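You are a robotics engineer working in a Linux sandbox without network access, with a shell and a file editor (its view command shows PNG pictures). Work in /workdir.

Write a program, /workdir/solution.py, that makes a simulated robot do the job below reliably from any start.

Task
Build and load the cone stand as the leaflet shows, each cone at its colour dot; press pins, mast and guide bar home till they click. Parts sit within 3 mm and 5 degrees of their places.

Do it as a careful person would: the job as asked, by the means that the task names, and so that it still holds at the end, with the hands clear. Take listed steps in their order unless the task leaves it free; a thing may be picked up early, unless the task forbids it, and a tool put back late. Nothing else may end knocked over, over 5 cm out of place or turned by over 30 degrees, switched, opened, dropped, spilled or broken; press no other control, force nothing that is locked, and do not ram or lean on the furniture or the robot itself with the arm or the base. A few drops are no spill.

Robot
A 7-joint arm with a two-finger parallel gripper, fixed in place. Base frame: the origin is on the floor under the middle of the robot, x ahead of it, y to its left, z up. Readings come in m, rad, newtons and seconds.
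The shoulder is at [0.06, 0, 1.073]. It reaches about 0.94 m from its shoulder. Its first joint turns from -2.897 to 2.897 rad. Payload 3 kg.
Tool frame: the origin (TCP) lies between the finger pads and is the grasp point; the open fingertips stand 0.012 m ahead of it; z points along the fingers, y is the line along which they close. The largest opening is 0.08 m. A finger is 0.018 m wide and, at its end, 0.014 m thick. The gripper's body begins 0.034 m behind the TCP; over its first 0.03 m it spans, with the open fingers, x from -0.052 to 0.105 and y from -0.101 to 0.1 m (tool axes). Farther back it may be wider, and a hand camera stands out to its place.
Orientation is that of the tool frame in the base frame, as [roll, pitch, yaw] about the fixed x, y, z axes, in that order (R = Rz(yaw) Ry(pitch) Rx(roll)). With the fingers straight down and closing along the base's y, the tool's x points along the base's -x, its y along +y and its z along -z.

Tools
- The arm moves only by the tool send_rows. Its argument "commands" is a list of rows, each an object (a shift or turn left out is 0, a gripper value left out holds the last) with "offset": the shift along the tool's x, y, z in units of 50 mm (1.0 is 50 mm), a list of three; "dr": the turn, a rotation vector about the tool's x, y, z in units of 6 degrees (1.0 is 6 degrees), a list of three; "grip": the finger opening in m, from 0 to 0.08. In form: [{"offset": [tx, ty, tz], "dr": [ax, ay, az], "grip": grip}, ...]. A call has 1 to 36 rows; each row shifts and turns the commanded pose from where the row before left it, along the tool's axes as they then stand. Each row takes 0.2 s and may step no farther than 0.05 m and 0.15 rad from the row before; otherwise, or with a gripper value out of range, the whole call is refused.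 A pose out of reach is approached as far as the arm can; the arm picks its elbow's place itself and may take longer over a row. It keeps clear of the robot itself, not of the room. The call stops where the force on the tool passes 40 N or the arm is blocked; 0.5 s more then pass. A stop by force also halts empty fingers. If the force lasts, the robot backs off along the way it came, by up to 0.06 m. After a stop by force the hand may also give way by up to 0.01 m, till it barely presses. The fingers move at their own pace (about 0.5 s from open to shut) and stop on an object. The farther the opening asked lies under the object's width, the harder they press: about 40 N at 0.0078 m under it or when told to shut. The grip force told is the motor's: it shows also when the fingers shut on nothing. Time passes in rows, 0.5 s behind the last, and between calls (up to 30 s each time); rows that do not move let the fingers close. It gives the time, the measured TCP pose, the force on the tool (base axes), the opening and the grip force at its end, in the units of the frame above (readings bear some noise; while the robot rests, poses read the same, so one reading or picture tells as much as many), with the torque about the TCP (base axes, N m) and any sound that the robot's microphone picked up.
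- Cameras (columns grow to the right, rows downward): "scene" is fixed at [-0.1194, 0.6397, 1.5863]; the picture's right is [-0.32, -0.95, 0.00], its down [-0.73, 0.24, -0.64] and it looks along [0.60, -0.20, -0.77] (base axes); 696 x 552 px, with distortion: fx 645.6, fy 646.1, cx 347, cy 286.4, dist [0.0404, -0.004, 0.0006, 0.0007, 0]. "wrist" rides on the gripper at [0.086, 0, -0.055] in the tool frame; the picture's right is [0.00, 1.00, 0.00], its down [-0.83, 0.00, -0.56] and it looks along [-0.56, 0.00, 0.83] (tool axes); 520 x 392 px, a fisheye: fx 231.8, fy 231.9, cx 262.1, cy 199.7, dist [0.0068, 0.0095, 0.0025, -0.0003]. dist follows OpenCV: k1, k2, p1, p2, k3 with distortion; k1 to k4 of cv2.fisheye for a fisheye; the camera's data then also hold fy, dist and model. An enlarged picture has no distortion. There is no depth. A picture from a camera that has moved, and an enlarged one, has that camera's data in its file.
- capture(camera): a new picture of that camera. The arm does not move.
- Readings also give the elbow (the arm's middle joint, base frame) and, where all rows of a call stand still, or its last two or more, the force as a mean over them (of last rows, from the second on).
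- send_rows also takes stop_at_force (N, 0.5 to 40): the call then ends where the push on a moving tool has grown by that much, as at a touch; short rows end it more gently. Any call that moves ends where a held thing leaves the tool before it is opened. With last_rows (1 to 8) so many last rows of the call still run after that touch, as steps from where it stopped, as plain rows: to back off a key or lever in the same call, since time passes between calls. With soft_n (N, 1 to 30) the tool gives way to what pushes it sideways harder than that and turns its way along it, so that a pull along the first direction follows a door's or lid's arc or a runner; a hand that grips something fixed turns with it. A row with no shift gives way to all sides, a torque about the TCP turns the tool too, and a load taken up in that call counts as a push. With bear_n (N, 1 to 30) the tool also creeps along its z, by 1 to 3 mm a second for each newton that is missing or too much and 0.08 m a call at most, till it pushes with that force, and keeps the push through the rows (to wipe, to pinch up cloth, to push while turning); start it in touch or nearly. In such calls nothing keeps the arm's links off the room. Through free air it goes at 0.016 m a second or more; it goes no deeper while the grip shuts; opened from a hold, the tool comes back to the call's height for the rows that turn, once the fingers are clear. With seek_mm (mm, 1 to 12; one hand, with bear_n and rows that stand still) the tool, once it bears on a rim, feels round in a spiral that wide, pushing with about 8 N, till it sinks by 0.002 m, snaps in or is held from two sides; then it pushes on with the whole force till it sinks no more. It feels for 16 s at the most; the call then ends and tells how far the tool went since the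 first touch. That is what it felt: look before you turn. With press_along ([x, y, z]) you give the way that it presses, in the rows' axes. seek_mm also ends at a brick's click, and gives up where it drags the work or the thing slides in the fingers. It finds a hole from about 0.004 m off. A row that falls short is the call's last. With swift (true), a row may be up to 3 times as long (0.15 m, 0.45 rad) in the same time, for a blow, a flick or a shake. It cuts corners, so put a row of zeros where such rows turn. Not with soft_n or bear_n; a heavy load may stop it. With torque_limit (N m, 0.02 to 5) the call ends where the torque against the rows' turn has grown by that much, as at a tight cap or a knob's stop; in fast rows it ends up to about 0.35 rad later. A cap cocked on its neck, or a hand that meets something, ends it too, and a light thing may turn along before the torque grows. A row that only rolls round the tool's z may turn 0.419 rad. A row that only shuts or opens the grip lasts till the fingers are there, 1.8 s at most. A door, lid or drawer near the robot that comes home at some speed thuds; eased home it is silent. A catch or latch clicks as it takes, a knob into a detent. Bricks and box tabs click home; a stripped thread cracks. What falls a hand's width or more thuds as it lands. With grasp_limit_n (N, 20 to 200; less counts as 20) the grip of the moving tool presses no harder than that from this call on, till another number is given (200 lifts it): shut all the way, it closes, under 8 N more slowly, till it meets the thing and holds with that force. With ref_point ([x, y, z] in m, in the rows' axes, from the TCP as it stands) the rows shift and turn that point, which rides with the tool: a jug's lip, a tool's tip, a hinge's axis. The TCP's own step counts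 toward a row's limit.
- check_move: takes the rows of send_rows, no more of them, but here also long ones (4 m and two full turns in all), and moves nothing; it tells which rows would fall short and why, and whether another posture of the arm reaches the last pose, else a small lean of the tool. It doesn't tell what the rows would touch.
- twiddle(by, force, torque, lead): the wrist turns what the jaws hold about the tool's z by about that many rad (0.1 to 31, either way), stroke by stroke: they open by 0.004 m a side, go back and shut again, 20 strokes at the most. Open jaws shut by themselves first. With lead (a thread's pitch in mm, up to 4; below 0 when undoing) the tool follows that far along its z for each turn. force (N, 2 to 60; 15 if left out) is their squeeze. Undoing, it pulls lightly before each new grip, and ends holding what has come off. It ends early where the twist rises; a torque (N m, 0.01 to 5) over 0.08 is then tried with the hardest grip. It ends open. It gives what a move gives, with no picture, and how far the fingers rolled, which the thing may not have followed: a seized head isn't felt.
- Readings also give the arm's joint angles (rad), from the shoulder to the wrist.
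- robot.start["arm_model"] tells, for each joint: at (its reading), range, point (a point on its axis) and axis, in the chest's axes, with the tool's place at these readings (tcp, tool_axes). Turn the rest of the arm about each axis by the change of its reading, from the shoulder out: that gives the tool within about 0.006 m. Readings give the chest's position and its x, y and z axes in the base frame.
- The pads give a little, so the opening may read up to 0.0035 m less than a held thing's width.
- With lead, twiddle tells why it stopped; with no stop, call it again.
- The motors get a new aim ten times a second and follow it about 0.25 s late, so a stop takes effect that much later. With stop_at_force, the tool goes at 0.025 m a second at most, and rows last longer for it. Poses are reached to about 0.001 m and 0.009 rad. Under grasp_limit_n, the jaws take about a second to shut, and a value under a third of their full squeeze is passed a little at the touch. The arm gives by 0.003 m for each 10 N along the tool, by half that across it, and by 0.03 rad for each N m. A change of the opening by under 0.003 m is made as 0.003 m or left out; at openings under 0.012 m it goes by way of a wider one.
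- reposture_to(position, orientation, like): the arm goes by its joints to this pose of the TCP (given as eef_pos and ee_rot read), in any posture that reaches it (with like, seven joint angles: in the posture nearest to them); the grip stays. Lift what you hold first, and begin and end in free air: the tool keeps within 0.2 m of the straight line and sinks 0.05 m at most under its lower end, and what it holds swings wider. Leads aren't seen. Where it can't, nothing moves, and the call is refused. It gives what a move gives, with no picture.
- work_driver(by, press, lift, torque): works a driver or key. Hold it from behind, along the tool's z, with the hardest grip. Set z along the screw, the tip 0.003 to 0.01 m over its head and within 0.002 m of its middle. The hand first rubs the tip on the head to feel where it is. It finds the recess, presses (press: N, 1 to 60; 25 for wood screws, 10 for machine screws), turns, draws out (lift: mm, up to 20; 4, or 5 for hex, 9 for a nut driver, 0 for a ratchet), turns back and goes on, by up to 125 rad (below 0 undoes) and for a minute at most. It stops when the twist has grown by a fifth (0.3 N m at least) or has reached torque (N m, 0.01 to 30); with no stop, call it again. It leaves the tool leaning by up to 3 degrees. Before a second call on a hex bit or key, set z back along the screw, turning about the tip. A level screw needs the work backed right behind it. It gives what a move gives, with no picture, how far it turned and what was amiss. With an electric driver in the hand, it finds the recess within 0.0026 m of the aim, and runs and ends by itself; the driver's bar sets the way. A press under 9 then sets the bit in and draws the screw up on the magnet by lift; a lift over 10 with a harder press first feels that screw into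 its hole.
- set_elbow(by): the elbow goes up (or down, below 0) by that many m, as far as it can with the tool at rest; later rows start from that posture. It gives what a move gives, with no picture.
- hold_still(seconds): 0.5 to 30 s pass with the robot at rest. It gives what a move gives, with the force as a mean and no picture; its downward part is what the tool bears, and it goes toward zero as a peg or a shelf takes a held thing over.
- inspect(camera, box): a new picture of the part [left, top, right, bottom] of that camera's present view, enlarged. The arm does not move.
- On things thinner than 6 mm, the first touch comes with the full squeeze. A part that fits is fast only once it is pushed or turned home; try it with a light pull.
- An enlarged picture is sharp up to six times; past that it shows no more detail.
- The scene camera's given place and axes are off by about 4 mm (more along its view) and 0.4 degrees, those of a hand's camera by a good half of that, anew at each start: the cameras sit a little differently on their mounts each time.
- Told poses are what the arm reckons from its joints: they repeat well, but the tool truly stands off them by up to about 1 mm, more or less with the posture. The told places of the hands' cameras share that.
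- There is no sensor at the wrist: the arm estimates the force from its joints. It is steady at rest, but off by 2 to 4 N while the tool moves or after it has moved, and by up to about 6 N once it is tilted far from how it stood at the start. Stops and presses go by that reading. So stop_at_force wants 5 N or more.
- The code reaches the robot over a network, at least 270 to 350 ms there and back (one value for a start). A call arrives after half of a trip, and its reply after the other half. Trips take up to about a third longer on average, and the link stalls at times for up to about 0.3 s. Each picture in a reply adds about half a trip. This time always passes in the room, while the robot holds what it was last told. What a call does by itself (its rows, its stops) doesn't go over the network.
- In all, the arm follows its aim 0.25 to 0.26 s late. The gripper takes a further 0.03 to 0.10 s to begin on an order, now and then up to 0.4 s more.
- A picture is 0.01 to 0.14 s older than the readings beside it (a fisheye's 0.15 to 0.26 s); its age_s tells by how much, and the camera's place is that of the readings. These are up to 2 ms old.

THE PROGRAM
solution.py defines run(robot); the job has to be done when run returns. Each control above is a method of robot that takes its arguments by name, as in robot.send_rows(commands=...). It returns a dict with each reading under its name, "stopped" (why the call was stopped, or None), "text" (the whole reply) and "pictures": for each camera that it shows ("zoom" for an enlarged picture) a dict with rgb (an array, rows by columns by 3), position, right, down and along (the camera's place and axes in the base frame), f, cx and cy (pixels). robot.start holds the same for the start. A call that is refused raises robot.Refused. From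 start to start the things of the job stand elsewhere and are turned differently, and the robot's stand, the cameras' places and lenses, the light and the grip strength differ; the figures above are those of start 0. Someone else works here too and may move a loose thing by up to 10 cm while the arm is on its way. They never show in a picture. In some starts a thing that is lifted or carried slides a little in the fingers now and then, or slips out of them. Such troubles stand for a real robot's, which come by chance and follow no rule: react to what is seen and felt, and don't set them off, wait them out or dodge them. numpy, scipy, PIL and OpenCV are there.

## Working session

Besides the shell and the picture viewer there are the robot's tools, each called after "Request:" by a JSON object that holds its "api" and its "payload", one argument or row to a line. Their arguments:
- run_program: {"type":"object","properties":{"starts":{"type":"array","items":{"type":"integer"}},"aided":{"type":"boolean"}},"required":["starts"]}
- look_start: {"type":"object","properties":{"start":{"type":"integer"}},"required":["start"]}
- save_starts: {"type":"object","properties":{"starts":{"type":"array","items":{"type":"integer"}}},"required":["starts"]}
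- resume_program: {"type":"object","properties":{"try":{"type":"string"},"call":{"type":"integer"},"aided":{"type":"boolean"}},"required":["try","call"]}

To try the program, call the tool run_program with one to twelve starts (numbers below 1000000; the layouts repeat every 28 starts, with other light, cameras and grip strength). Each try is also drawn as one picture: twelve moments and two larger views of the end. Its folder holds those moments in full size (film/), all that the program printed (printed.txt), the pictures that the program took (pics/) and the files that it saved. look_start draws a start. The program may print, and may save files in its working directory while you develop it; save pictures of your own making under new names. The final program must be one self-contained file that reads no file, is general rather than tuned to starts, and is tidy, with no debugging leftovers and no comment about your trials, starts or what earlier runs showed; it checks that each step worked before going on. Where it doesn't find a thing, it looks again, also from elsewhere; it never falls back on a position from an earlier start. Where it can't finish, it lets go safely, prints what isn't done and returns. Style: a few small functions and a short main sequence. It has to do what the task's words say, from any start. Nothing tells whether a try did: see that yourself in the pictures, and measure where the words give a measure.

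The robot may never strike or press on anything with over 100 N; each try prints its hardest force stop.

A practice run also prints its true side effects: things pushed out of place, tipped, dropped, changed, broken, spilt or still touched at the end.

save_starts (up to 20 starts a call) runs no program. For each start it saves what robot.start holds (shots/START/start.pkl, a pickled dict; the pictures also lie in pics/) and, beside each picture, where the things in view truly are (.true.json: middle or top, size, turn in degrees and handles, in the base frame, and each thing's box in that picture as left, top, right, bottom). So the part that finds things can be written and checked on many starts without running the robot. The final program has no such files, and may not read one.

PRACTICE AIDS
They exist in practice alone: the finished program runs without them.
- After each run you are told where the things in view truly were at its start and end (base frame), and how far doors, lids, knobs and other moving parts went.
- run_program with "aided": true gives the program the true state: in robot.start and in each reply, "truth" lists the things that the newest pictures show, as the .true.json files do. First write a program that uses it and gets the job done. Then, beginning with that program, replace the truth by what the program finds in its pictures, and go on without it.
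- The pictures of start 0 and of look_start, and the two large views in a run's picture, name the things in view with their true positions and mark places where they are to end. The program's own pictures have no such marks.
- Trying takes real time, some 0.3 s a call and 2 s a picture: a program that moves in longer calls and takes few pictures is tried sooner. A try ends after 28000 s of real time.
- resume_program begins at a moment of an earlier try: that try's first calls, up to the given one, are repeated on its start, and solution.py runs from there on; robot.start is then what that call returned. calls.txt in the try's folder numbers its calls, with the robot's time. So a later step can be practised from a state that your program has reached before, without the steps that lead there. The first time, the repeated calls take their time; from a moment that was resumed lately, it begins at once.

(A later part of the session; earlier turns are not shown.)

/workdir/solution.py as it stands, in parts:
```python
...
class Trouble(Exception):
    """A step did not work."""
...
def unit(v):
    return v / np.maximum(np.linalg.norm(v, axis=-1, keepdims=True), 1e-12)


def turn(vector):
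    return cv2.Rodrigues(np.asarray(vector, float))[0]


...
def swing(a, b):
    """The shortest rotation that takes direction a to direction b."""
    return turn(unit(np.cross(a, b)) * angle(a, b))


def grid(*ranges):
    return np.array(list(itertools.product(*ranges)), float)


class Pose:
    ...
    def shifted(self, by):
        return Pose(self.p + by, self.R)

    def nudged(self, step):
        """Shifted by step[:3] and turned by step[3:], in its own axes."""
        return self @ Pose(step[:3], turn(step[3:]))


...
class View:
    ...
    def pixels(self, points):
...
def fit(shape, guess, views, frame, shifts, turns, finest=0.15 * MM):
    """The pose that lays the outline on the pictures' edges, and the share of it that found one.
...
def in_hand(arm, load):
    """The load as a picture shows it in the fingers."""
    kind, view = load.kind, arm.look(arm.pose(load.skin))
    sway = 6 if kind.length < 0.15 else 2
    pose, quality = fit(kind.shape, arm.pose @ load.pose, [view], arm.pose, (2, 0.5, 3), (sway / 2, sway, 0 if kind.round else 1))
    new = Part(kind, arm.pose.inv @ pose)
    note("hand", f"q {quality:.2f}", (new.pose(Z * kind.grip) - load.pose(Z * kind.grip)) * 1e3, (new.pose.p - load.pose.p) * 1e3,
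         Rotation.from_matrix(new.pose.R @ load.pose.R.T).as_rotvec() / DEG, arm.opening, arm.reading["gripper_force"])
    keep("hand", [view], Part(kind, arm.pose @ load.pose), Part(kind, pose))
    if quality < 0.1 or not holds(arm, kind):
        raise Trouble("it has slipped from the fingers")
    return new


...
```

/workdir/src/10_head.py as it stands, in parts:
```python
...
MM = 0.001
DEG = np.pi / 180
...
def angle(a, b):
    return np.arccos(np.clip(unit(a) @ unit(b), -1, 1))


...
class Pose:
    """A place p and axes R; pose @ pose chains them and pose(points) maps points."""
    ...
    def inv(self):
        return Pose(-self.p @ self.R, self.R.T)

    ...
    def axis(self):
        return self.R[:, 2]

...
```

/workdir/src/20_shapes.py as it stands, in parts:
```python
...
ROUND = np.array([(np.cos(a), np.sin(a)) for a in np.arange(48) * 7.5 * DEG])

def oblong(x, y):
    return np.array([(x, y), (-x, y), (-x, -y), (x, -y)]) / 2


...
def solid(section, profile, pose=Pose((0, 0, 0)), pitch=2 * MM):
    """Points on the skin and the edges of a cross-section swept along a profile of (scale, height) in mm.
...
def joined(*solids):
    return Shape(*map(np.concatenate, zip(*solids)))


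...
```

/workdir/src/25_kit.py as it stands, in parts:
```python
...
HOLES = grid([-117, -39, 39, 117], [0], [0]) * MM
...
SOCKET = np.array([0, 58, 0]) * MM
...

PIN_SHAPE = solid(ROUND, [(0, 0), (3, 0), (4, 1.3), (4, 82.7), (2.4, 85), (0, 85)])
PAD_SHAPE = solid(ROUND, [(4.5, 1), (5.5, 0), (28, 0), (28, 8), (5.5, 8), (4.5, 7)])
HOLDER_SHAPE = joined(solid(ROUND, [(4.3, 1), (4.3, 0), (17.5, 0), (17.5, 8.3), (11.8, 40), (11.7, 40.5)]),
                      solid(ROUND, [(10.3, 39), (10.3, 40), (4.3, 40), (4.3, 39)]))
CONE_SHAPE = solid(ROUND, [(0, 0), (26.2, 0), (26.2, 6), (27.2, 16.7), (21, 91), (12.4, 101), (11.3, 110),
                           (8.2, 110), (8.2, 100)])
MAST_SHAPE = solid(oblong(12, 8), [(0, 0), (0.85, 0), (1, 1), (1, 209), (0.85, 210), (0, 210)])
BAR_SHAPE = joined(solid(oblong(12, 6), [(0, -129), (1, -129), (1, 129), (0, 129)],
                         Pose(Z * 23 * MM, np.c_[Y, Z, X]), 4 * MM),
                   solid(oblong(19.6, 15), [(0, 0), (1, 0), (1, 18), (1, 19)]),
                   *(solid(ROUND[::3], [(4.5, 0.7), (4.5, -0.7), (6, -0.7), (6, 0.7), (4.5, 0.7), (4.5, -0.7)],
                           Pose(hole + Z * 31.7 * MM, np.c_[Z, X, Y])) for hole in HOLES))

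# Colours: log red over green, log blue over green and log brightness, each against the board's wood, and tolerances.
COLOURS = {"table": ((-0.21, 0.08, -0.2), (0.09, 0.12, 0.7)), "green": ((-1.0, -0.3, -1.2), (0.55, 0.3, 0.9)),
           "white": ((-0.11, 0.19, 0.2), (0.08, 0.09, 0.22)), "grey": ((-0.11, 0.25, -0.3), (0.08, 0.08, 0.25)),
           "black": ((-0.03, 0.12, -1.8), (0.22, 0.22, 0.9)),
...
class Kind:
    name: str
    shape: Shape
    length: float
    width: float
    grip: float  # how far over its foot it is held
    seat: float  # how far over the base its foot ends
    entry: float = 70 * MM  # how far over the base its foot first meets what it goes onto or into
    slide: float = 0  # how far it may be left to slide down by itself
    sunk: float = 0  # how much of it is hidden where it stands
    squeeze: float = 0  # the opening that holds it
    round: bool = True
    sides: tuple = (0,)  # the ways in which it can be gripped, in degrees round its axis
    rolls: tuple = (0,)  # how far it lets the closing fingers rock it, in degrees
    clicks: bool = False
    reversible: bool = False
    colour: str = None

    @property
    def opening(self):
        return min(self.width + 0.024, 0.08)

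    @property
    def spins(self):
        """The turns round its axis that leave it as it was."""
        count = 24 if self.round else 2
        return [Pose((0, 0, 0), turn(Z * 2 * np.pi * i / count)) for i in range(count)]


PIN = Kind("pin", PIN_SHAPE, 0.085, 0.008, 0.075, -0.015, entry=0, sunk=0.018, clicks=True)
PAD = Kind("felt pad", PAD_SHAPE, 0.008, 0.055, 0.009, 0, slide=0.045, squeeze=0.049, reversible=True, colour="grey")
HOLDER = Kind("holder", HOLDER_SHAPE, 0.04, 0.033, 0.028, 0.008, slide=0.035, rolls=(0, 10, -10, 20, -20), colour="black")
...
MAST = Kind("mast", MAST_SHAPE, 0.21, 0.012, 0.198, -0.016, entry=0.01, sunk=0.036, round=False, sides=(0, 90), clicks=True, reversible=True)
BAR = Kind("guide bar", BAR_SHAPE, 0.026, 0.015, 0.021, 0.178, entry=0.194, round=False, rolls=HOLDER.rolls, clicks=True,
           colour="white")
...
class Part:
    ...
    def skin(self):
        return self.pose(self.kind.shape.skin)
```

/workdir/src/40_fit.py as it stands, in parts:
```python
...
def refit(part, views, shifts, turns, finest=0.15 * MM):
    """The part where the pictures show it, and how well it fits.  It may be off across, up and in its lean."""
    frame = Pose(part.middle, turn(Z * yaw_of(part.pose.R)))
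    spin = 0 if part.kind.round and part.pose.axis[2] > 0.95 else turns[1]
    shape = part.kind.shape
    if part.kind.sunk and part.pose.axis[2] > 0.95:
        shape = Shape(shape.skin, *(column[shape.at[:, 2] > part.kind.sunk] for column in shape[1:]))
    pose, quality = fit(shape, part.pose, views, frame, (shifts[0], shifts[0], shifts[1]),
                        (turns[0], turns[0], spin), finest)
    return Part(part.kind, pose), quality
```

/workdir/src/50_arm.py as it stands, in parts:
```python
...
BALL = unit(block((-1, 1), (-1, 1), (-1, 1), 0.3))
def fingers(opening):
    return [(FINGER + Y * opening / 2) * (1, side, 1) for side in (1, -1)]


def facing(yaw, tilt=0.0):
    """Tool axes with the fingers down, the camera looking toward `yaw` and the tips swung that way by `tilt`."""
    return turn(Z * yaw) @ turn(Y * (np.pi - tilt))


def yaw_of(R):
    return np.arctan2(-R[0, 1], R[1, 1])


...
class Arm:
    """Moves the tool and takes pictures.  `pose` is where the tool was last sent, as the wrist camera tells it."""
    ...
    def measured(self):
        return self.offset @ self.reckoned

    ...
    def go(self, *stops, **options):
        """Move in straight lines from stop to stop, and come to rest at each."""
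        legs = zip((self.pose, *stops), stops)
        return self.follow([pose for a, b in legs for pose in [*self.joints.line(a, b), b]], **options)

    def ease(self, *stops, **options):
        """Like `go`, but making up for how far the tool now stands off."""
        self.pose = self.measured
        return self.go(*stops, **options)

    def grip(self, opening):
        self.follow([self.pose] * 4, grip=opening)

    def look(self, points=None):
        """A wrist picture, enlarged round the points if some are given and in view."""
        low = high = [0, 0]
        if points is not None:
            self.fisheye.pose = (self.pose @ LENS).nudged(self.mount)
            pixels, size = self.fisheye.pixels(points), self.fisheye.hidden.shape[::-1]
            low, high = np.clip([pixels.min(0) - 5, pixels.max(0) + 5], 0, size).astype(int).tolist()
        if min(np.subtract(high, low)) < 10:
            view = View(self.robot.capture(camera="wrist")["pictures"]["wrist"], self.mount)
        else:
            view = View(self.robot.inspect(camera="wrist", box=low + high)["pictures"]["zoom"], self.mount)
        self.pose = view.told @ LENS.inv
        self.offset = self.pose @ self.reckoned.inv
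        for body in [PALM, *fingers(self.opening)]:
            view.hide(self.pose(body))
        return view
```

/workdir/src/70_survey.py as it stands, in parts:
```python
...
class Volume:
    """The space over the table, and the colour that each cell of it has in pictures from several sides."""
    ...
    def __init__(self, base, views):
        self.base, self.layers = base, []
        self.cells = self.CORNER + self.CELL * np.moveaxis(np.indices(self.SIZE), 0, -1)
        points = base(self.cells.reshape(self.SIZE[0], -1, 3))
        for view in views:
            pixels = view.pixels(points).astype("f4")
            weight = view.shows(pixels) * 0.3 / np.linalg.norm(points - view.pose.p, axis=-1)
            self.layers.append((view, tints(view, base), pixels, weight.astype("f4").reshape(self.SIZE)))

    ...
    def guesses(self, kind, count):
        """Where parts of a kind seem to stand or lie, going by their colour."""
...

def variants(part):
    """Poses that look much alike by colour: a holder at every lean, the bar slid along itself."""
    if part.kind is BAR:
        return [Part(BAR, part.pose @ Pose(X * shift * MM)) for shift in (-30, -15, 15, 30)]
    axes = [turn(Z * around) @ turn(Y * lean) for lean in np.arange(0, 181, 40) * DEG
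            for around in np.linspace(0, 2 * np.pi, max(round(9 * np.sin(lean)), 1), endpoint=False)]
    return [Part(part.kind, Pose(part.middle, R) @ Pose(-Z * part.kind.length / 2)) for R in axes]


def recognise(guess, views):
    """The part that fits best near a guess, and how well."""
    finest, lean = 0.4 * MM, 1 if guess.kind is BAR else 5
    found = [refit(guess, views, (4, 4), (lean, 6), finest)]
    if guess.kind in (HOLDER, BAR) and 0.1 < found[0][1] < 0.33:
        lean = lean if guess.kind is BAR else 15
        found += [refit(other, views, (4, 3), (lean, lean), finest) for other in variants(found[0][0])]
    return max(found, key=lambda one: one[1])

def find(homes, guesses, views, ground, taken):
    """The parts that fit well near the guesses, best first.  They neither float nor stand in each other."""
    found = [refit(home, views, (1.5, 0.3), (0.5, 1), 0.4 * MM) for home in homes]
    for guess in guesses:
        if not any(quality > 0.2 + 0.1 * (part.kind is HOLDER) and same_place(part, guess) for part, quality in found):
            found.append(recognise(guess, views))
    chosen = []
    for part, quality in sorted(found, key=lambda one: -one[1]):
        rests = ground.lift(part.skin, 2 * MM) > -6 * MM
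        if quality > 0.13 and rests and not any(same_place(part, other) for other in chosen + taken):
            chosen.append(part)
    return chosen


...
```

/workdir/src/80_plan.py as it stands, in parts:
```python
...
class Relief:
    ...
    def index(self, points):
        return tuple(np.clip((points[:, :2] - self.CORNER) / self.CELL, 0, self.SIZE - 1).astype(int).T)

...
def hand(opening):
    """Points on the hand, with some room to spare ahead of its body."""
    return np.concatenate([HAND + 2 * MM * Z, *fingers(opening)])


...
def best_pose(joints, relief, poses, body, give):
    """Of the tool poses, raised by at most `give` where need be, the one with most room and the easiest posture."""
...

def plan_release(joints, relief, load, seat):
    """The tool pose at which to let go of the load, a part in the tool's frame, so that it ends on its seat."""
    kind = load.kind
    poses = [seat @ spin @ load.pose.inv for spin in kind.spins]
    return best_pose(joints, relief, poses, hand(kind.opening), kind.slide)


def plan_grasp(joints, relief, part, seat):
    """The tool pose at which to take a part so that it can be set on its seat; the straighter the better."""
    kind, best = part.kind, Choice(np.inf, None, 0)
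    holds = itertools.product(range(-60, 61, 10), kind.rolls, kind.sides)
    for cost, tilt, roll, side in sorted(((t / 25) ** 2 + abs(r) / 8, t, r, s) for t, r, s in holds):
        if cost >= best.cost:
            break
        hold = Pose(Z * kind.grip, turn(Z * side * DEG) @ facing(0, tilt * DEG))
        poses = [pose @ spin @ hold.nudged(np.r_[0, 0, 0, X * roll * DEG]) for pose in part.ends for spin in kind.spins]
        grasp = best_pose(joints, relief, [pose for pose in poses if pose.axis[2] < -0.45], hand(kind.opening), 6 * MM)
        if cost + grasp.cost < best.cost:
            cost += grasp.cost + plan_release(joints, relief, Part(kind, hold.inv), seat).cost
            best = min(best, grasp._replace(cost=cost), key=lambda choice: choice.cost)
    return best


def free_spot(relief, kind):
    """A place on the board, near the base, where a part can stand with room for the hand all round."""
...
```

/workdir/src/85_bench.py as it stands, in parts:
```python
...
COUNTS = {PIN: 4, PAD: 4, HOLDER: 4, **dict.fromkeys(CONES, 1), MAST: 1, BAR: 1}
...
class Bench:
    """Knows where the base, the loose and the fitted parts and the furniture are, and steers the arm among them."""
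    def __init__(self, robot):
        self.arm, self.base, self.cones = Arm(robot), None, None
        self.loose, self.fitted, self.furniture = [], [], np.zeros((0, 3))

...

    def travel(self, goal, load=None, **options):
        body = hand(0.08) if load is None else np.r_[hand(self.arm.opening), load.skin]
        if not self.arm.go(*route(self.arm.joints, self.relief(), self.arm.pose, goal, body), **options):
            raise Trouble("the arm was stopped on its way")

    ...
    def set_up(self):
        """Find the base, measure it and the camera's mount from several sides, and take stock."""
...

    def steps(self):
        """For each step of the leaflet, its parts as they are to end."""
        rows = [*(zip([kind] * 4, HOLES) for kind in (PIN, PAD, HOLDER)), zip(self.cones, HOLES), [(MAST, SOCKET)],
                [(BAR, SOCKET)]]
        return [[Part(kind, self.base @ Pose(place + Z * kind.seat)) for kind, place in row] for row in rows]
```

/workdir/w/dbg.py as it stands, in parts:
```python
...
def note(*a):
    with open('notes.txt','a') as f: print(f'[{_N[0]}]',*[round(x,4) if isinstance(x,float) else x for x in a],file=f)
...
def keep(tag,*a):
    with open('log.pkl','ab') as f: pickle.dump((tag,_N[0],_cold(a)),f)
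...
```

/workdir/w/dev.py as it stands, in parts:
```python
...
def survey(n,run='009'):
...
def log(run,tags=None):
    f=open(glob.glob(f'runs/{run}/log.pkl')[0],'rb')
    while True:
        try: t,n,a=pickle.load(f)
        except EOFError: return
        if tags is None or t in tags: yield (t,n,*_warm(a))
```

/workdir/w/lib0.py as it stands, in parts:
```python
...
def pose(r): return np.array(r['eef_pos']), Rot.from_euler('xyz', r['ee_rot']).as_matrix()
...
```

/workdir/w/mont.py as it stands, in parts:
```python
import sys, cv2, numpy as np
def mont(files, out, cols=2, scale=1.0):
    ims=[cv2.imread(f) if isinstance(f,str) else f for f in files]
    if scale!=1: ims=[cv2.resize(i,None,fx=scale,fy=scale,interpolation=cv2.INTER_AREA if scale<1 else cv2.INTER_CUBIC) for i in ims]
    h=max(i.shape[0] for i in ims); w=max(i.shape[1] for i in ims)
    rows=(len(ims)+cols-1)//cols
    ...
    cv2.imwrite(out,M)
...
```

View /workdir/w/a.png

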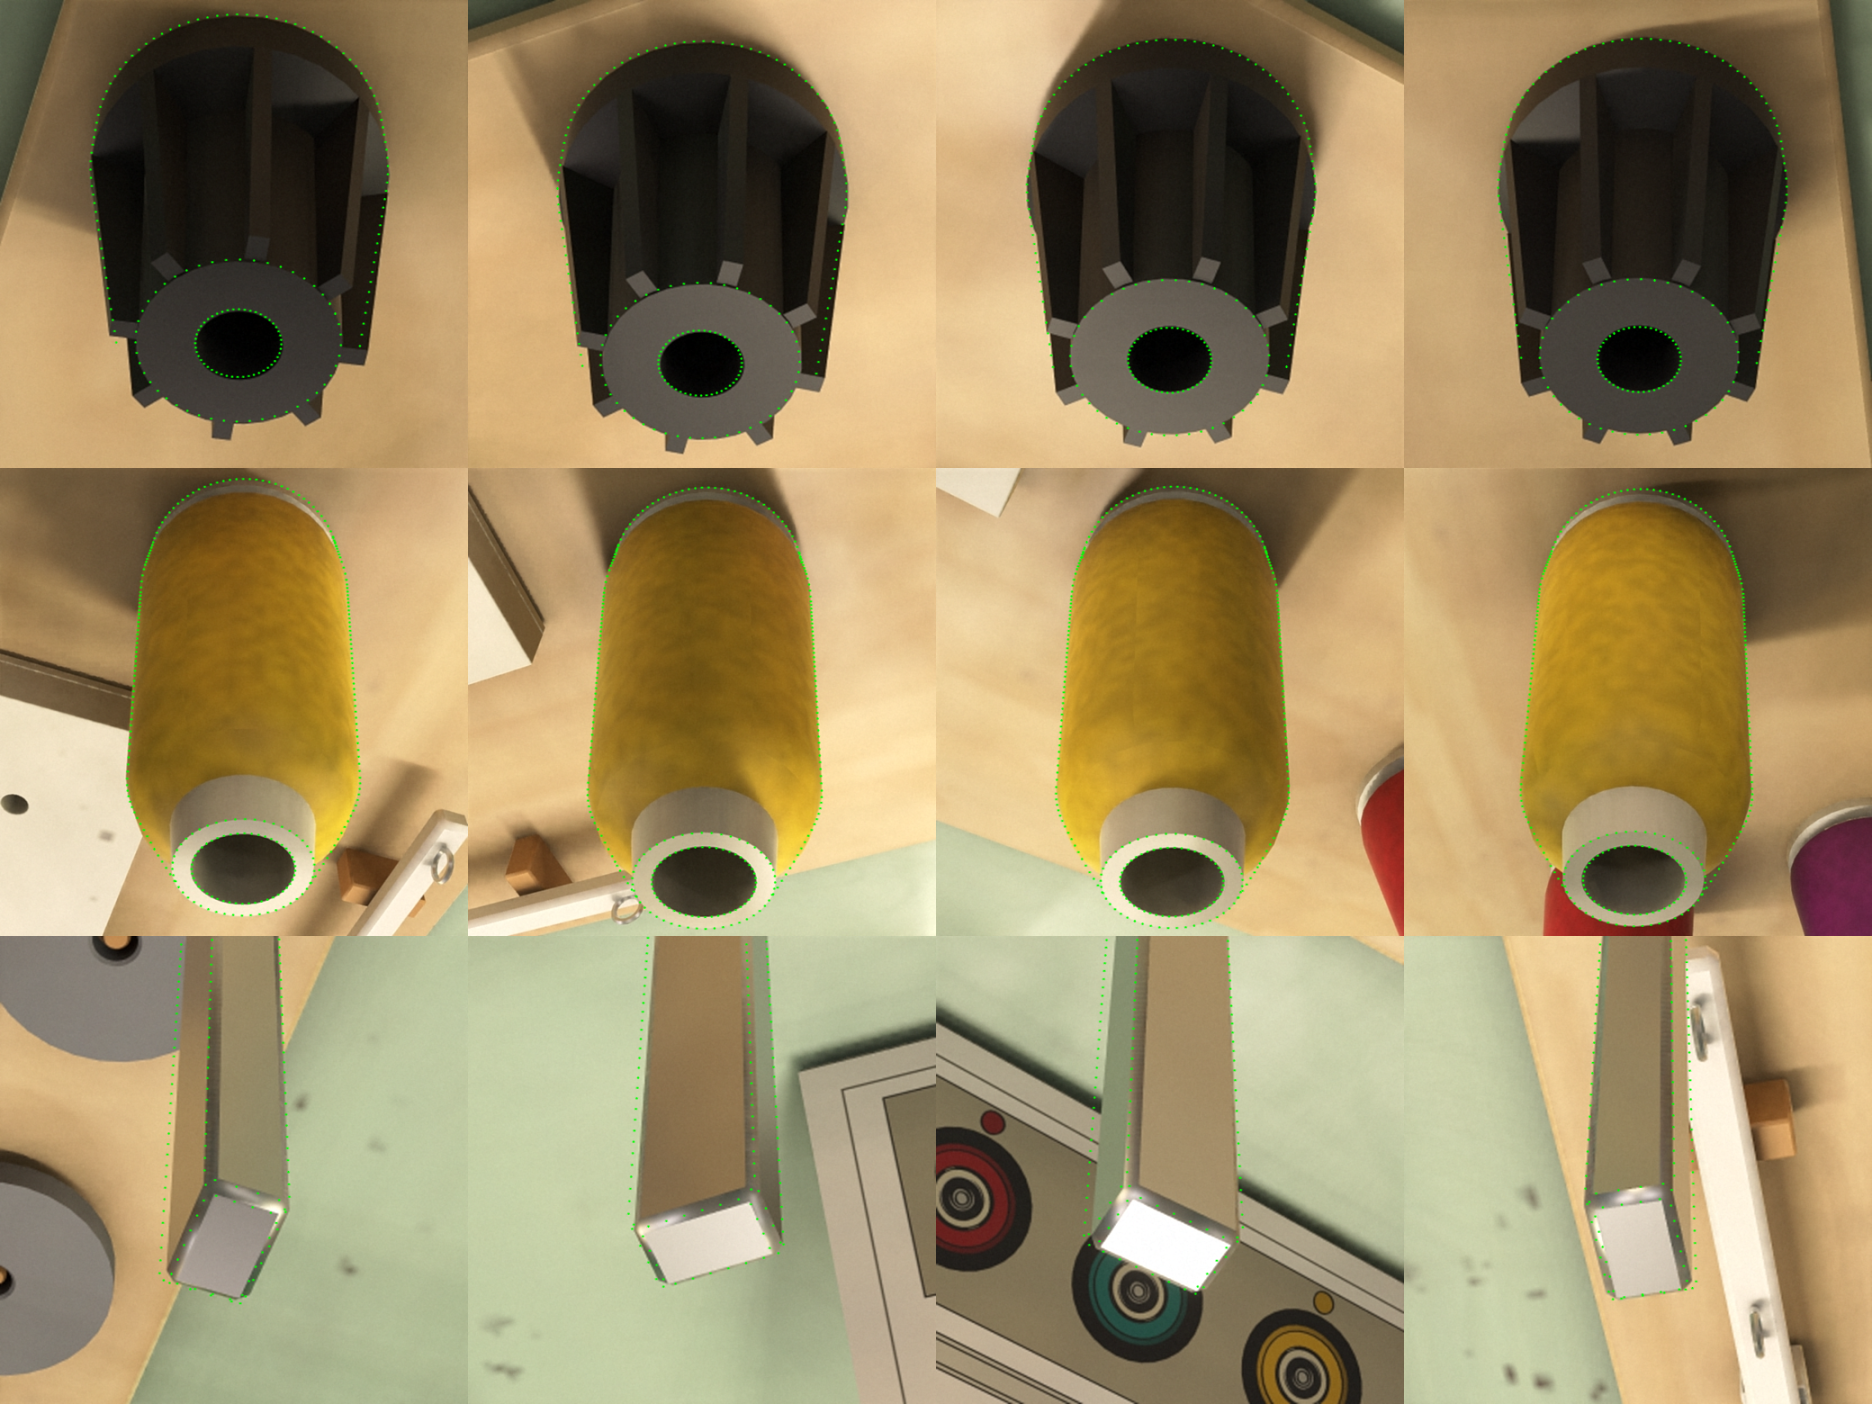

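```bash
cd /workdir && python - <<'E'
def sub(f,a,b):
    s=open(f).read(); assert a in s,(f,a); open(f,'w').write(s.replace(a,b))
sub('src/20_shapes.py','''def oblong(x, y):
    return np.array([(x, y), (-x, y), (-x, -y), (x, -y)]) / 2
''','''def oblong(width, depth, chamfer):
    x, y = width / 2, depth / 2
    half = np.array([(x, y - chamfer), (x - chamfer, y), (chamfer - x, y), (-x, y - chamfer)])
    return np.r_[half, -half]
''')
s=open('src/25_kit.py').read()
a=s.index('PIN_SHAPE = '); b=s.index('# Colours')
s=s[:a]+'''PIN_SHAPE = solid(ROUND, [(0, 0), (3, 0), (4, 1.3), (4, 82.7), (2.4, 85), (0, 85)])
PAD_SHAPE, SQUASHED_PAD = (solid(ROUND * (1, squash), [(4.5, 1), (5.5, 0), (28, 0), (28, 8), (5.5, 8), (4.5, 7)])
                           for squash in (1, 0.85))
HOLDER_SHAPE = joined(solid(ROUND, [(4.4, 1), (4.4, 0), (18, 0), (18, 6), (12.5, 40), (12.4, 40.5)]),
                      solid(ROUND, [(10.5, 39), (10.5, 40), (4.4, 40), (4.4, 39)]))
CONE_SHAPE = solid(ROUND, [(0, 0), (26.3, 0), (26.3, 6), (27.6, 16.8), (21.3, 91), (12.2, 101.5), (11.5, 110),
                           (8.4, 110), (8.4, 100)])
MAST_SHAPE = solid(oblong(12, 8, 1), [(0, 0), (0.8, 0), (1, 1), (1, 209), (0.8, 210), (0, 210)])
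WIRE = [(4.25, 0), (5.1, -0.85), (5.95, 0), (5.1, 0.85)]
BAR_SHAPE = joined(solid(oblong(12, 9, 2), [(0, -130), (0.65, -130), (1, -128), (1, 128), (0.65, 130), (0, 130)],
                         Pose(Z * 21.6 * MM, np.c_[Y, Z, X]), 3 * MM),
                   solid(oblong(19.4, 15.4, 0.5), [(0, 0), (1, 0), (1, 17), (1, 18)]),
                   *(solid(ROUND[::4], WIRE + WIRE[:2], Pose(hole + Z * 31.7 * MM, np.c_[Z, X, Y]), 4 * MM)
                     for hole in HOLES))

'''+s[b:]
s=s.replace("    colour: str = None\n","    colour: str = None\n    held: Shape = None  # its shape in the fingers, if they squash it\n")
s=s.replace('PAD = Kind("felt pad", PAD_SHAPE, 0.008, 0.055, 0.009, 0, slide=0.045, squeeze=0.049, reversible=True, colour="grey")','PAD = Kind("felt pad", PAD_SHAPE, 0.008, 0.056, 0.009, 0, slide=0.045, squeeze=0.047, reversible=True, colour="grey",\n           held=SQUASHED_PAD)')
s=s.replace('''    @property
    def ends(self):''','''    @property
    def upright(self):
        return self.pose.axis[2] > 0.95

    @property
    def ends(self):''')
open('src/25_kit.py','w').write(s)
sub('src/40_fit.py','part.kind.round and part.pose.axis[2] > 0.95','part.kind.round and part.upright')
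sub('src/40_fit.py','part.kind.sunk and part.pose.axis[2] > 0.95','part.kind.sunk and part.upright')
E
cat > w/m14.py <<'E'
exec(open('w/dev.py').read())
print({k.name:len(k.shape.at) for k in COUNTS})
for run in ('012_start31','012_start56'):
  for t,n,vs,base in list(log(run,['survey']))[:2]:
    vol=Volume(base,vs); g=vol.guesses(BAR,2)
    for p in g:
        b,q2=recognise(p,vs); print(run,n,base.inv(b.pose.p)*1e3,round(q2,2),[round(refit(o,vs,(4,3),(1,1),.4*MM)[1],2) for o in variants(b)])
  for t,n,vs,a,b in log(run,['pick','check']):
    if a.kind is not PIN:
        p,q=refit(a,vs,*(((3,.7),(1.5,2)) if t=='pick' else ((2,2),(2,2)))); print(t,a.kind.name,n,round(q,2),(p.middle-a.middle)*1e3,round(angle(p.pose.axis,Z)/DEG,1))
E
python w/m14.py
```

```text
{'pin': 2304, 'felt pad': 480, 'holder': 1392, 'purple cone': 3360, 'yellow cone': 3360, 'teal cone': 3360, 'red cone': 3360, 'mast': 924, 'guide bar': 1204}
012_start31 18 [-30.235  135.1453 -23.8244] 0.21 [0.19, 0.19, 0.19, 0.18]
012_start31 122 [-30.3062 136.0106 -24.0688] 0.2 [0.18, 0.19, 0.18, 0.17]
pick felt pad 81 0.7 [0.4614 2.0319 1.3151] 0.3
check felt pad 91 0.73 [-0.1368  0.5745  0.2004] 0.2
pick felt pad 93 0.72 [1.0492 1.852  1.2566] 0.2
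pick felt pad 124 0.61 [0.2042 1.1854 1.6867] 0.2
012_start56 18 [-44.8941 137.6135 -24.8805] 0.18 [0.16, 0.17, 0.18, 0.17]
012_start56 190 [-15.2994 137.8003 -24.9953] 0.18 [0.19, 0.19, 0.17, 0.17]
pick felt pad 83 0.71 [-0.3731  1.0607  1.4056] 0.0
check felt pad 93 0.72 [0.2856 0.2143 0.0954] 0.0
pick felt pad 95 0.71 [-0.1734  0.8648  0.8963] 0.0
check felt pad 105 0.72 [-0.1531  0.1621 -0.18  ] 0.1
pick felt pad 107 0.68 [0.1881 1.1779 0.7329] 0.0
check felt pad 117 0.7 [ 0.559  -0.0692  0.0367] 0.1
pick felt pad 119 0.7 [-0.0365  1.2027  0.8839] 0.1
check felt pad 129 0.72 [-0.1658 -0.2958  0.0522] 0.0
pick holder 131 0.64 [0.0864 0.3545 1.0457] 0.2
check holder 141 0.47 [0.0879 0.7181 0.5444] 0.3
pick holder 143 0.63 [-0.3363  0.5686  0.8222] 0.3
check holder 153 0.47 [ 0.2797 -0.3166  0.8034] 0.4
pick holder 155 0.62 [-0.2889  0.7155  0.9441] 0.2
check holder 165 0.46 [ 0.543  -0.0783  0.9309] 0.5
pick holder 167 0.66 [-0.0914  0.4867  0.9196] 0.3
check holder 177 0.43 [-0.3866 -0.478  -0.0129] 0.1
pick guide bar 192 0.33 [ 0.9625 -2.4691  2.2878] 0.6
pick guide bar 210 0.34 [-0.8697 -0.4797  2.1532] 0.8
```

```bash
cd /workdir && cat > w/m15.py <<'E'
exec(open('w/dev.py').read())
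D=[]
for n in (28,29,30,31,33,36,37,40,41):
    V,base,*_=survey(n); D.append((n,[V[f'fish{i}'] for i in range(6)],base))
for run in ('012_start31','012_start56'):
  for t,n,vs,base in list(log(run,['survey']))[:2]: D.append((run[-2:]+'b',vs,base))
G=[Volume(base,vs).guesses(BAR,2)[0] for n,vs,base in D]
def mk(pitch,ring,rp,sockp):
    return joined(solid(oblong(12,5,0)[::2],[(0,-130),(1,-130),(1,130),(0,130)],Pose(Z*21.6*MM,np.c_[Y,Z,X]),pitch*MM),
      solid(oblong(19.4,15.4,0)[::2],[(0,0),(1,0),(1,17),(1,18)],pitch=sockp*MM),
      *(solid(ROUND[::rp],ring,Pose(h+Z*31.7*MM,np.c_[Z,X,Y]),4*MM) for h in HOLES))
for name,sh in [('a',mk(4,WIRE+WIRE[:2],4,2)),('b',mk(6,WIRE+WIRE[:2],4,1)),('c',mk(6,[(4.5,-.7),(6,-.7),(6,.7),(4.5,.7)],3,1))]:
    BAR.shape=sh; print(name,len(sh.at))
    for (n,vs,base),g in zip(D,G):
        a,q=refit(g,vs,(4,4),(1,6),.4*MM); o=[refit(o,vs,(4,3),(1,1),.4*MM) for o in variants(a)]
        print('  ',n,np.round(base.inv(g.pose.p)*1e3),np.round(base.inv(a.pose.p)*1e3,1),round(q,3),[round(x[1],3) for x in o])
E
python w/m15.py
```

```text
a 676
   28 [-25. 130. -22.] [-28.5 135.3 -22.8] 0.195 [0.162, 0.175, 0.161, 0.149]
   29 [-20. 155. -22.] [-20.1 158.7 -24.6] 0.232 [0.2, 0.215, 0.217, 0.199]
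   30 [-30. 130. -22.] [-29.5 134.7 -21.5] 0.199 [0.158, 0.17, 0.166, 0.156]
   31 [-30. 130. -22.] [-29.3 135.6 -22.7] 0.205 [0.179, 0.189, 0.183, 0.178]
   33 [-30. 135. -22.] [-29.5 135.2 -22.3] 0.203 [0.166, 0.179, 0.173, 0.163]
   36 [-25. 130. -22.] [-29.2 134.4 -21.5] 0.231 [0.201, 0.203, 0.205, 0.189]
   37 [-25. 135. -22.] [-28.4 135.2 -21.8] 0.216 [0.182, 0.192, 0.189, 0.177]
   40 [-10. 150. -22.] [ -8.7 153.5 -22.7] 0.177 [0.15, 0.161, 0.152, 0.144]
   41 [-30. 130. -22.] [-29.3 135.1 -22. ] 0.236 [0.214, 0.221, 0.215, 0.198]
   31b [-30. 130. -22.] [-30.3 135.7 -23.5] 0.197 [0.178, 0.185, 0.176, 0.173]
   31b [-30. 130. -22.] [-29.8 135.  -23. ] 0.184 [0.162, 0.173, 0.166, 0.16]
   56b [-30. 130. -22.] [-29.6 135.  -21.3] 0.16 [0.155, 0.159, 0.149, 0.143]
   56b [-30. 135. -22.] [-30.3 135.6 -23.1] 0.163 [0.157, 0.159, 0.155, 0.152]
b 688
   28 [-25. 130. -22.] [-28.7 135.1 -22.6] 0.169 [0.122, 0.133, 0.12, 0.111]
   29 [-20. 155. -22.] [-18.2 156.5 -22.7] 0.191 [0.153, 0.172, 0.167, 0.151]
   30 [-30. 130. -22.] [-28.1 126.3 -24.3] 0.112 [0.101, 0.112, 0.106, 0.086]
   31 [-30. 130. -22.] [-28.8 135.5 -22.7] 0.163 [0.137, 0.145, 0.137, 0.131]
   33 [-30. 135. -22.] [-29.4 135.1 -21.9] 0.172 [0.128, 0.137, 0.127, 0.119]
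   36 [-25. 130. -22.] [-29.3 134.4 -21.5] 0.198 [0.152, 0.162, 0.143, 0.139]
   37 [-25. 135. -22.] [-28.4 134.9 -21.6] 0.178 [0.137, 0.148, 0.141, 0.131]
   40 [-10. 150. -22.] [ -8.3 153.3 -22.5] 0.15 [0.11, 0.115, 0.115, 0.104]
   41 [-30. 130. -22.] [-29.1 134.8 -21.9] 0.184 [0.164, 0.17, 0.164, 0.149]
   31b [-30. 130. -22.] [-29.9 134.9 -23.1] 0.162 [0.131, 0.144, 0.135, 0.125]
   31b [-30. 130. -22.] [-29.8 134.9 -23. ] 0.15 [0.124, 0.134, 0.125, 0.119]
   56b [-30. 130. -22.] [-28.6 134.7 -21.3] 0.131 [0.121, 0.123, 0.11, 0.105]
   56b [-30. 135. -22.] [-29.7 135.1 -21.9] 0.132 [0.118, 0.124, 0.113, 0.11]
c 592
   28 [-25. 130. -22.] [-28.7 135.1 -22.5] 0.19 [0.138, 0.145, 0.135, 0.126]
   29 [-20. 155. -22.] [-18.3 156.8 -23.1] 0.203 [0.162, 0.181, 0.174, 0.158]
   30 [-30. 130. -22.] [-29.4 134.8 -21.7] 0.18 [0.132, 0.148, 0.14, 0.124]
   31 [-30. 130. -22.] [-29.  135.7 -22.9] 0.182 [0.148, 0.156, 0.152, 0.139]
   33 [-30. 135. -22.] [-29.1 134.7 -22. ] 0.191 [0.143, 0.154, 0.142, 0.132]
   36 [-25. 130. -22.] [-29.1 134.5 -21.8] 0.222 [0.164, 0.17, 0.155, 0.153]
   37 [-25. 135. -22.] [-28.3 135.  -22. ] 0.196 [0.151, 0.164, 0.155, 0.143]
   40 [-10. 150. -22.] [ -8.3 153.3 -22.5] 0.171 [0.124, 0.135, 0.13, 0.12]
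   41 [-30. 130. -22.] [-29.4 135.  -22.1] 0.198 [0.177, 0.182, 0.176, 0.166]
   31b [-30. 130. -22.] [-29.9 135.  -23. ] 0.177 [0.145, 0.153, 0.145, 0.134]
   31b [-30. 130. -22.] [-29.3 134.8 -23. ] 0.166 [0.131, 0.146, 0.137, 0.13]
   56b [-30. 130. -22.] [-29.8 134.4 -21.2] 0.141 [0.126, 0.133, 0.12, 0.116]
   56b [-30. 135. -22.] [-28.7 135.3 -22.5] 0.148 [0.132, 0.136, 0.123, 0.119]
```

```bash
cd /workdir && python - <<'E'
def sub(f,a,b):
    s=open(f).read(); assert a in s,(f,a); open(f,'w').write(s.replace(a,b))
sub('src/20_shapes.py','''def oblong(width, depth, chamfer):
    x, y = width / 2, depth / 2
    half = np.array([(x, y - chamfer), (x - chamfer, y), (chamfer - x, y), (-x, y - chamfer)])
    return np.r_[half, -half]
''','''def oblong(width, depth, chamfer=0):
    x, y = width / 2, depth / 2
    half = np.array([(x, y - chamfer), (x - chamfer, y), (chamfer - x, y), (-x, y - chamfer)])
    return np.r_[half, -half][::1 if chamfer else 2]
''')
s=open('src/25_kit.py').read()
a=s.index('WIRE = '); b=s.index('# Colours')
s=s[:a]+'''BAR_SHAPE = joined(solid(oblong(12, 5), [(0, -130), (1, -130), (1, 130), (0, 130)],
                         Pose(Z * 21.6 * MM, np.c_[Y, Z, X]), 5 * MM),
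                   solid(oblong(19.4, 15.4), [(0, 0), (1, 0), (1, 17), (1, 18)], pitch=MM),
                   *(solid(ROUND[::3], [(4.4, -0.7), (5.9, -0.7), (5.9, 0.7), (4.4, 0.7)],
                           Pose(hole + Z * 31.7 * MM, np.c_[Z, X, Y])) for hole in HOLES))

'''+s[b:]
open('src/25_kit.py','w').write(s)
s=open('src/70_survey.py').read()
a=s.index('def variants'); b=s.index('def find(')
s=s[:a]+'''def variants(part):
    """The part at every lean."""
    axes = [turn(Z * around) @ turn(Y * lean) for lean in np.arange(0, 181, 40) * DEG
            for around in np.linspace(0, 2 * np.pi, max(round(9 * np.sin(lean)), 1), endpoint=False)]
    return [Part(part.kind, Pose(part.middle, R) @ Pose(-Z * part.kind.length / 2)) for R in axes]


def recognise(guess, views):
    """The part that fits best near a guess, and how well."""
    found = [refit(guess, views, (4, 4), (1 if guess.kind is BAR else 5, 6), 0.4 * MM)]
    if guess.kind is HOLDER and 0.1 < found[0][1] < 0.33:
        found += [refit(other, views, (4, 3), (15, 15), 0.4 * MM) for other in variants(found[0][0])]
    return max(found, key=lambda one: one[1])


'''+s[b:]
s=s.replace("if quality > 0.13 and rests","if quality > (0.1 if part.kind is BAR else 0.13) and rests")
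open('src/70_survey.py','w').write(s)

s=open('src/80_plan.py').read()
a=s.index('def plan_release'); b=s.index('def plan_grasp')
s=s[:a]+'''def plan_release(joints, relief, load, seat):
    """The tool pose at which to let go of the load, a part in the tool's frame, so that it ends on its seat."""
    kind = load.kind
    poses = [seat @ spin @ load.pose.inv for spin in kind.spins]
    return best_pose(joints, relief, [pose for pose in poses if pose.axis[2] < -0.45], hand(kind.opening), kind.slide)


'''+s[b:]
open('src/80_plan.py','w').write(s)

s=open('src/85_bench.py').read()
a=s.index('    def steps')
s=s[:a]+'''    def target(self, kind, post):
        """A part as it is to end on a post: on or in one of the holes, or the socket."""
        return Part(kind, self.posts[post] @ Pose(Z * kind.seat))

'''
s=s.replace('''        for view in views:
            view.pose = view.told.nudged(self.arm.mount)
''','''        self.posts = [self.base @ Pose(place) for place in (*HOLES, SOCKET)]
        for view in views:
            view.pose = view.told.nudged(self.arm.mount)
''')
s=s.replace("self.arm, self.base, self.cones = Arm(robot), None, None","self.arm, self.base, self.posts, self.cones, self.load = Arm(robot), None, None, None, None")
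s=s.replace('''    def travel(self, goal, load=None, **options):
        body = hand(0.08) if load is None else np.r_[hand(self.arm.opening), load.skin]''','''    def travel(self, goal, **options):
        body = np.r_[hand(self.arm.opening), self.load.skin] if self.load else hand(0.08)''')
open('src/85_bench.py','w').write(s)
E
cat > src/90_job.py <<'E'
# ---------------------------------------------------------------- the job

TOUCH = 8  # newtons


def squared(load):
    """A part in the tool's frame as the closing fingers leave it: midway between them and square to them."""
    axis = unit(load.pose.axis * (1, 0, 1))
    squares = [Pose(load.pose(Z * load.kind.grip) * (1, 0, 1), np.c_[np.cross(Y, axis), Y, axis] @ turn(Z * spin * DEG))
               for spin in ([0] if load.kind.round else range(0, 360, 90))]
    return Part(load.kind, max(squares, key=lambda one: np.trace(one.R.T @ load.pose.R)) @ Pose(-Z * load.kind.grip))


def choose(bench, targets):
    """The handiest loose part for one of the targets: the target's number, the part and the tool pose to take it at."""
    relief, firsts = bench.relief(), {target.kind: number for number, target in reversed(list(enumerate(targets)))}
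    plans = [(plan_grasp(bench.arm.joints, relief, part, targets[firsts[part.kind]].pose), part)
             for part in bench.loose if part.kind in firsts]
    grasp, part = min(plans, key=lambda plan: plan[0].cost, default=(None, None))
    if part is None or grasp.pose is None:
        raise Trouble("none is in sight and within reach")
    note("CHOOSE", part.kind.name, bench.base.inv(part.pose.p) * 1e3, f"cost {grasp.cost:.2f} rise {grasp.rise * 1e3:.0f}",
         round(yaw_of((bench.base.inv @ grasp.pose).R) / DEG), round(angle(grasp.pose.axis, -Z) / DEG))
    return firsts[part.kind], part, grasp.pose


def pick(bench, part, grasp):
    """Look again at the part from close by and take it."""
    arm, kind = bench.arm, part.kind
    above = part.skin[:, 2].max() + 20 * MM - grasp(np.r_[tuple(fingers(kind.opening))])[:, 2].min()
    bench.travel(grasp.shifted(Z * above), grip=kind.opening)
    view = arm.look(part.skin)
    seen, quality = refit(part, [view], (3, 0.7), (1.5, 2))
    note("pick", f"q {quality:.2f}", bench.base.inv.R @ (seen.middle - part.middle) * 1e3, angle(seen.pose.axis, part.pose.axis) / DEG)
    keep("pick", [view], part, seen)
    if quality < 0.2:
        raise Trouble("it is no longer where it was")
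    goal = grasp.shifted(seen.middle - part.middle) if kind.round else seen.pose @ part.pose.inv @ grasp
    arm.go(Pose((*goal.p[:2], arm.pose.p[2]), goal.R))
    if not arm.go(goal, stop_at_force=TOUCH):
        raise Trouble("the fingers met something")
    arm.grip(kind.squeeze)
    tool = arm.measured
    note("grip", arm.opening, arm.reading["gripper_force"])
    if arm.opening < kind.width / 2:
        raise Trouble("the fingers shut on nothing")
    end = min(seen.ends, key=lambda pose: np.linalg.norm(pose(Z * kind.grip) - tool.p) + 0.01 * pose.axis @ tool.axis)
    bench.loose.remove(part)
    bench.load = squared(Part(kind, tool.inv @ end))


def in_hand(arm, load):
    """The load as a picture shows it in the fingers, where it may have slid or turned."""
    kind, view = load.kind, arm.look(arm.pose(load.skin) + 8 * MM * BALL[::15, None])
    sway = 6 if kind.length < 0.15 else 2

    def near(slip):
        guess = arm.pose.nudged(slip) @ load.pose
        return fit(kind.held or kind.shape, guess, [view], arm.pose, (1.5, 0.5, 3), (sway / 2, sway, 0 if kind.round else 1))

    pose, quality = near(np.zeros(6))
    q0 = quality
    if quality < 0.3:
        slips = grid([0], [0], np.arange(-6, 13, 6) * MM, [0], np.arange(-4, 5) * 2 * sway * DEG, [0])
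        pose, quality = max(map(near, slips), key=lambda one: one[1])
    new = Part(kind, arm.pose.inv @ pose)
    note("hand", f"q {q0:.2f} {quality:.2f}", (new.pose(Z * kind.grip) - load.pose(Z * kind.grip)) * 1e3, (new.pose.p - load.pose.p) * 1e3,
         Rotation.from_matrix(new.pose.R @ load.pose.R.T).as_rotvec() / DEG, arm.opening, arm.reading["gripper_force"])
    keep("hand", [view], Part(kind, arm.pose @ load.pose), Part(kind, pose))
    if quality < 0.2 or arm.opening < kind.width / 2:
        raise Trouble("it has slipped from the fingers")
    return new


def aligned(tool, load, target):
    """The tool pose, turned as little as can be, that brings the load to the target."""
    now = tool @ load.pose
    R = swing(now.axis, target.pose.axis) @ now.R
    if not load.kind.round:
        R = max((target.pose.R @ spin.R for spin in load.kind.spins), key=lambda other: np.trace(other.T @ R))
    return Pose(target.pose.p, R) @ load.pose.inv


def insert(bench, target):
    """Line the load up over the target by sight and lower it with a light touch."""
    arm, kind, up = bench.arm, target.kind, target.pose.axis
    entry = kind.entry - kind.seat
    for attempt in range(4):
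        release = plan_release(arm.joints, bench.relief(), bench.load, target.pose)
        if release.pose is None:
            raise Trouble("there is no room to set it down")
        bench.travel(release.pose.shifted(up * (entry + 20 * MM - release.rise)))
        planned, bench.load = bench.load, in_hand(arm, bench.load)
        if angle(planned.pose.axis, bench.load.pose.axis) > 6 * DEG:
            continue
        seated, arm.clicked = aligned(arm.pose, bench.load, target), False
        arm.go(seated.shifted(up * (entry + 6 * MM)))
        e0 = bench.base.inv.R @ (arm.measured(bench.load.pose.p) - target.pose.p) * 1e3
        arm.ease(seated.shifted(up * (entry + MM)), seated.shifted(up * (release.rise or -2 * MM)), stop_at_force=TOUCH)
        height = arm.measured.p[2] - seated.p[2]
        note("down", f"{height * 1e3:.1f} of {release.rise * 1e3:.1f}", e0[:2], (bench.base.inv.R @ (arm.measured(bench.load.pose.p) - target.pose.p))[:2] * 1e3, arm.reading["ft_force"], arm.clicked, round(yaw_of((bench.base.inv @ seated).R) / DEG), round(angle(seated.axis, -Z) / DEG))
        if height < release.rise + 10 * MM:
            return seated
    raise Trouble("it does not go in")


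def press(arm, seated):
    """Push down harder and harder, making up for how the arm bends, till it clicks."""
    for _ in range(8):
        if arm.clicked:
            break
        straight = Pose((*seated.p[:2], arm.measured.p[2]), seated.R)
        arm.go((straight @ arm.measured.inv @ arm.pose).shifted(-Z * 3 * MM))
        note("press", (arm.measured.p - seated.p) * 1e3, Rotation.from_matrix(arm.measured.R @ seated.R.T).as_rotvec() / DEG, arm.reading["ft_force"], arm.clicked)
    arm.go(Pose((*seated.p[:2], arm.measured.p[2]), seated.R))
    if not arm.clicked:
        raise Trouble("it does not click")


def let_go(bench):
    arm = bench.arm
    arm.grip(max(bench.load.kind.opening, arm.opening + 0.01))
    bench.load = None
    arm.go(arm.pose.shifted(Z * 0.06))


def check(bench, target):
    """The part as it is seen to sit at its target."""
    view = bench.arm.look(target.skin)
    seen, quality = refit(target, [view], (2, 1), (2, 2))
    note("check", f"q {quality:.2f}", bench.base.inv.R @ (seen.pose.p - target.pose.p) * 1e3, bench.base.inv.R @ seen.pose.axis / DEG)
    keep("check", [view], target, seen)
    if quality < 0.2:
        raise Trouble("it does not sit right")
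    return seen


def install(bench, jobs):
    """Do one of the jobs, each a kind of part and its post, and strike it from the list."""
    targets = [bench.target(*job) for job in jobs]
    number, part, grasp = choose(bench, targets)
    pick(bench, part, grasp)
    seated = insert(bench, targets[number])
    if part.kind.clicks:
        press(bench.arm, seated)
    let_go(bench)
    seen = check(bench, targets[number])
    kind, post = jobs.pop(number)
    bench.fitted.append(seen)
    if kind.sunk:
        bench.posts[post] = seen.pose @ Pose(-Z * kind.seat)


def set_down(bench, spot):
    """Lower the load onto a free spot till it touches, and let go."""
    arm = bench.arm
    release = plan_release(arm.joints, bench.relief(), bench.load, spot.shifted(Z * 4 * MM))
    if release.pose is None:
        raise Trouble("there is no room to set it down")
    bench.travel(release.pose.shifted(Z * 15 * MM))
    arm.go(release.pose.shifted(-Z * 15 * MM), stop_at_force=TOUCH)
    placed = Part(bench.load.kind, arm.measured @ bench.load.pose)
    let_go(bench)
    bench.loose.append(placed)


def set_aside(bench, kind, planned):
    spot = free_spot(bench.relief(planned), kind)
    pick(bench, *choose(bench, [Part(kind, spot.shifted(Z * 4 * MM))])[1:])
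    set_down(bench, spot)


def persist(bench, action, *arguments):
    for _ in range(3):
        try:
            return action(bench, *arguments)
        except Trouble as trouble:
            print(trouble, len(bench.fitted))
            note("TROUBLE", trouble)
            if bench.load and bench.arm.opening > bench.load.kind.width / 2:
                set_down(bench, free_spot(bench.relief(), bench.load.kind))
            bench.load = None
            bench.survey()
    raise Trouble("gave up")


def run(robot):
    bench = Bench(robot)
    try:
        bench.set_up()
        steps = [[*zip(kinds, range(4))] for kinds in ([PIN] * 4, [PAD] * 4, [HOLDER] * 4, bench.cones)] + [[(MAST, 4)], [(BAR, 4)]]
        for number, jobs in enumerate(steps):
            if number == 3:
                persist(bench, set_aside, BAR, [bench.target(*job) for job in steps[3] + steps[4]])
            while jobs:
                persist(bench, install, jobs)
        bench.travel(bench.base @ Pose((0, -0.15, 0.28), facing(90 * DEG)))
        print("done")
    except Trouble as trouble:
        print("not done:", trouble)
E
python - <<'E'
def sub(f,a,b):
    s=open(f).read(); assert a in s,(f,a); open(f,'w').write(s.replace(a,b))
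sub('/workdir/src/90_job.py','arm.look(arm.pose(load.skin) + 8 * MM * BALL[::15, None])','arm.look(arm.pose(load.skin))')
sub('/workdir/src/50_arm.py','''            pixels, size = self.fisheye.pixels(points), self.fisheye.hidden.shape[::-1]
            low, high = np.clip([pixels.min(0) - 5, pixels.max(0) + 5], 0, size).astype(int).tolist()''','''            pixels, size = self.fisheye.pixels(points), self.fisheye.hidden.shape[::-1]
            low, high = np.clip([pixels.min(0) - 12, pixels.max(0) + 12], 0, size).astype(int).tolist()''')
E
./build.sh w/dbg.py; python -c "exec(open('solution.py').read())"
```

```text
(no output)
```

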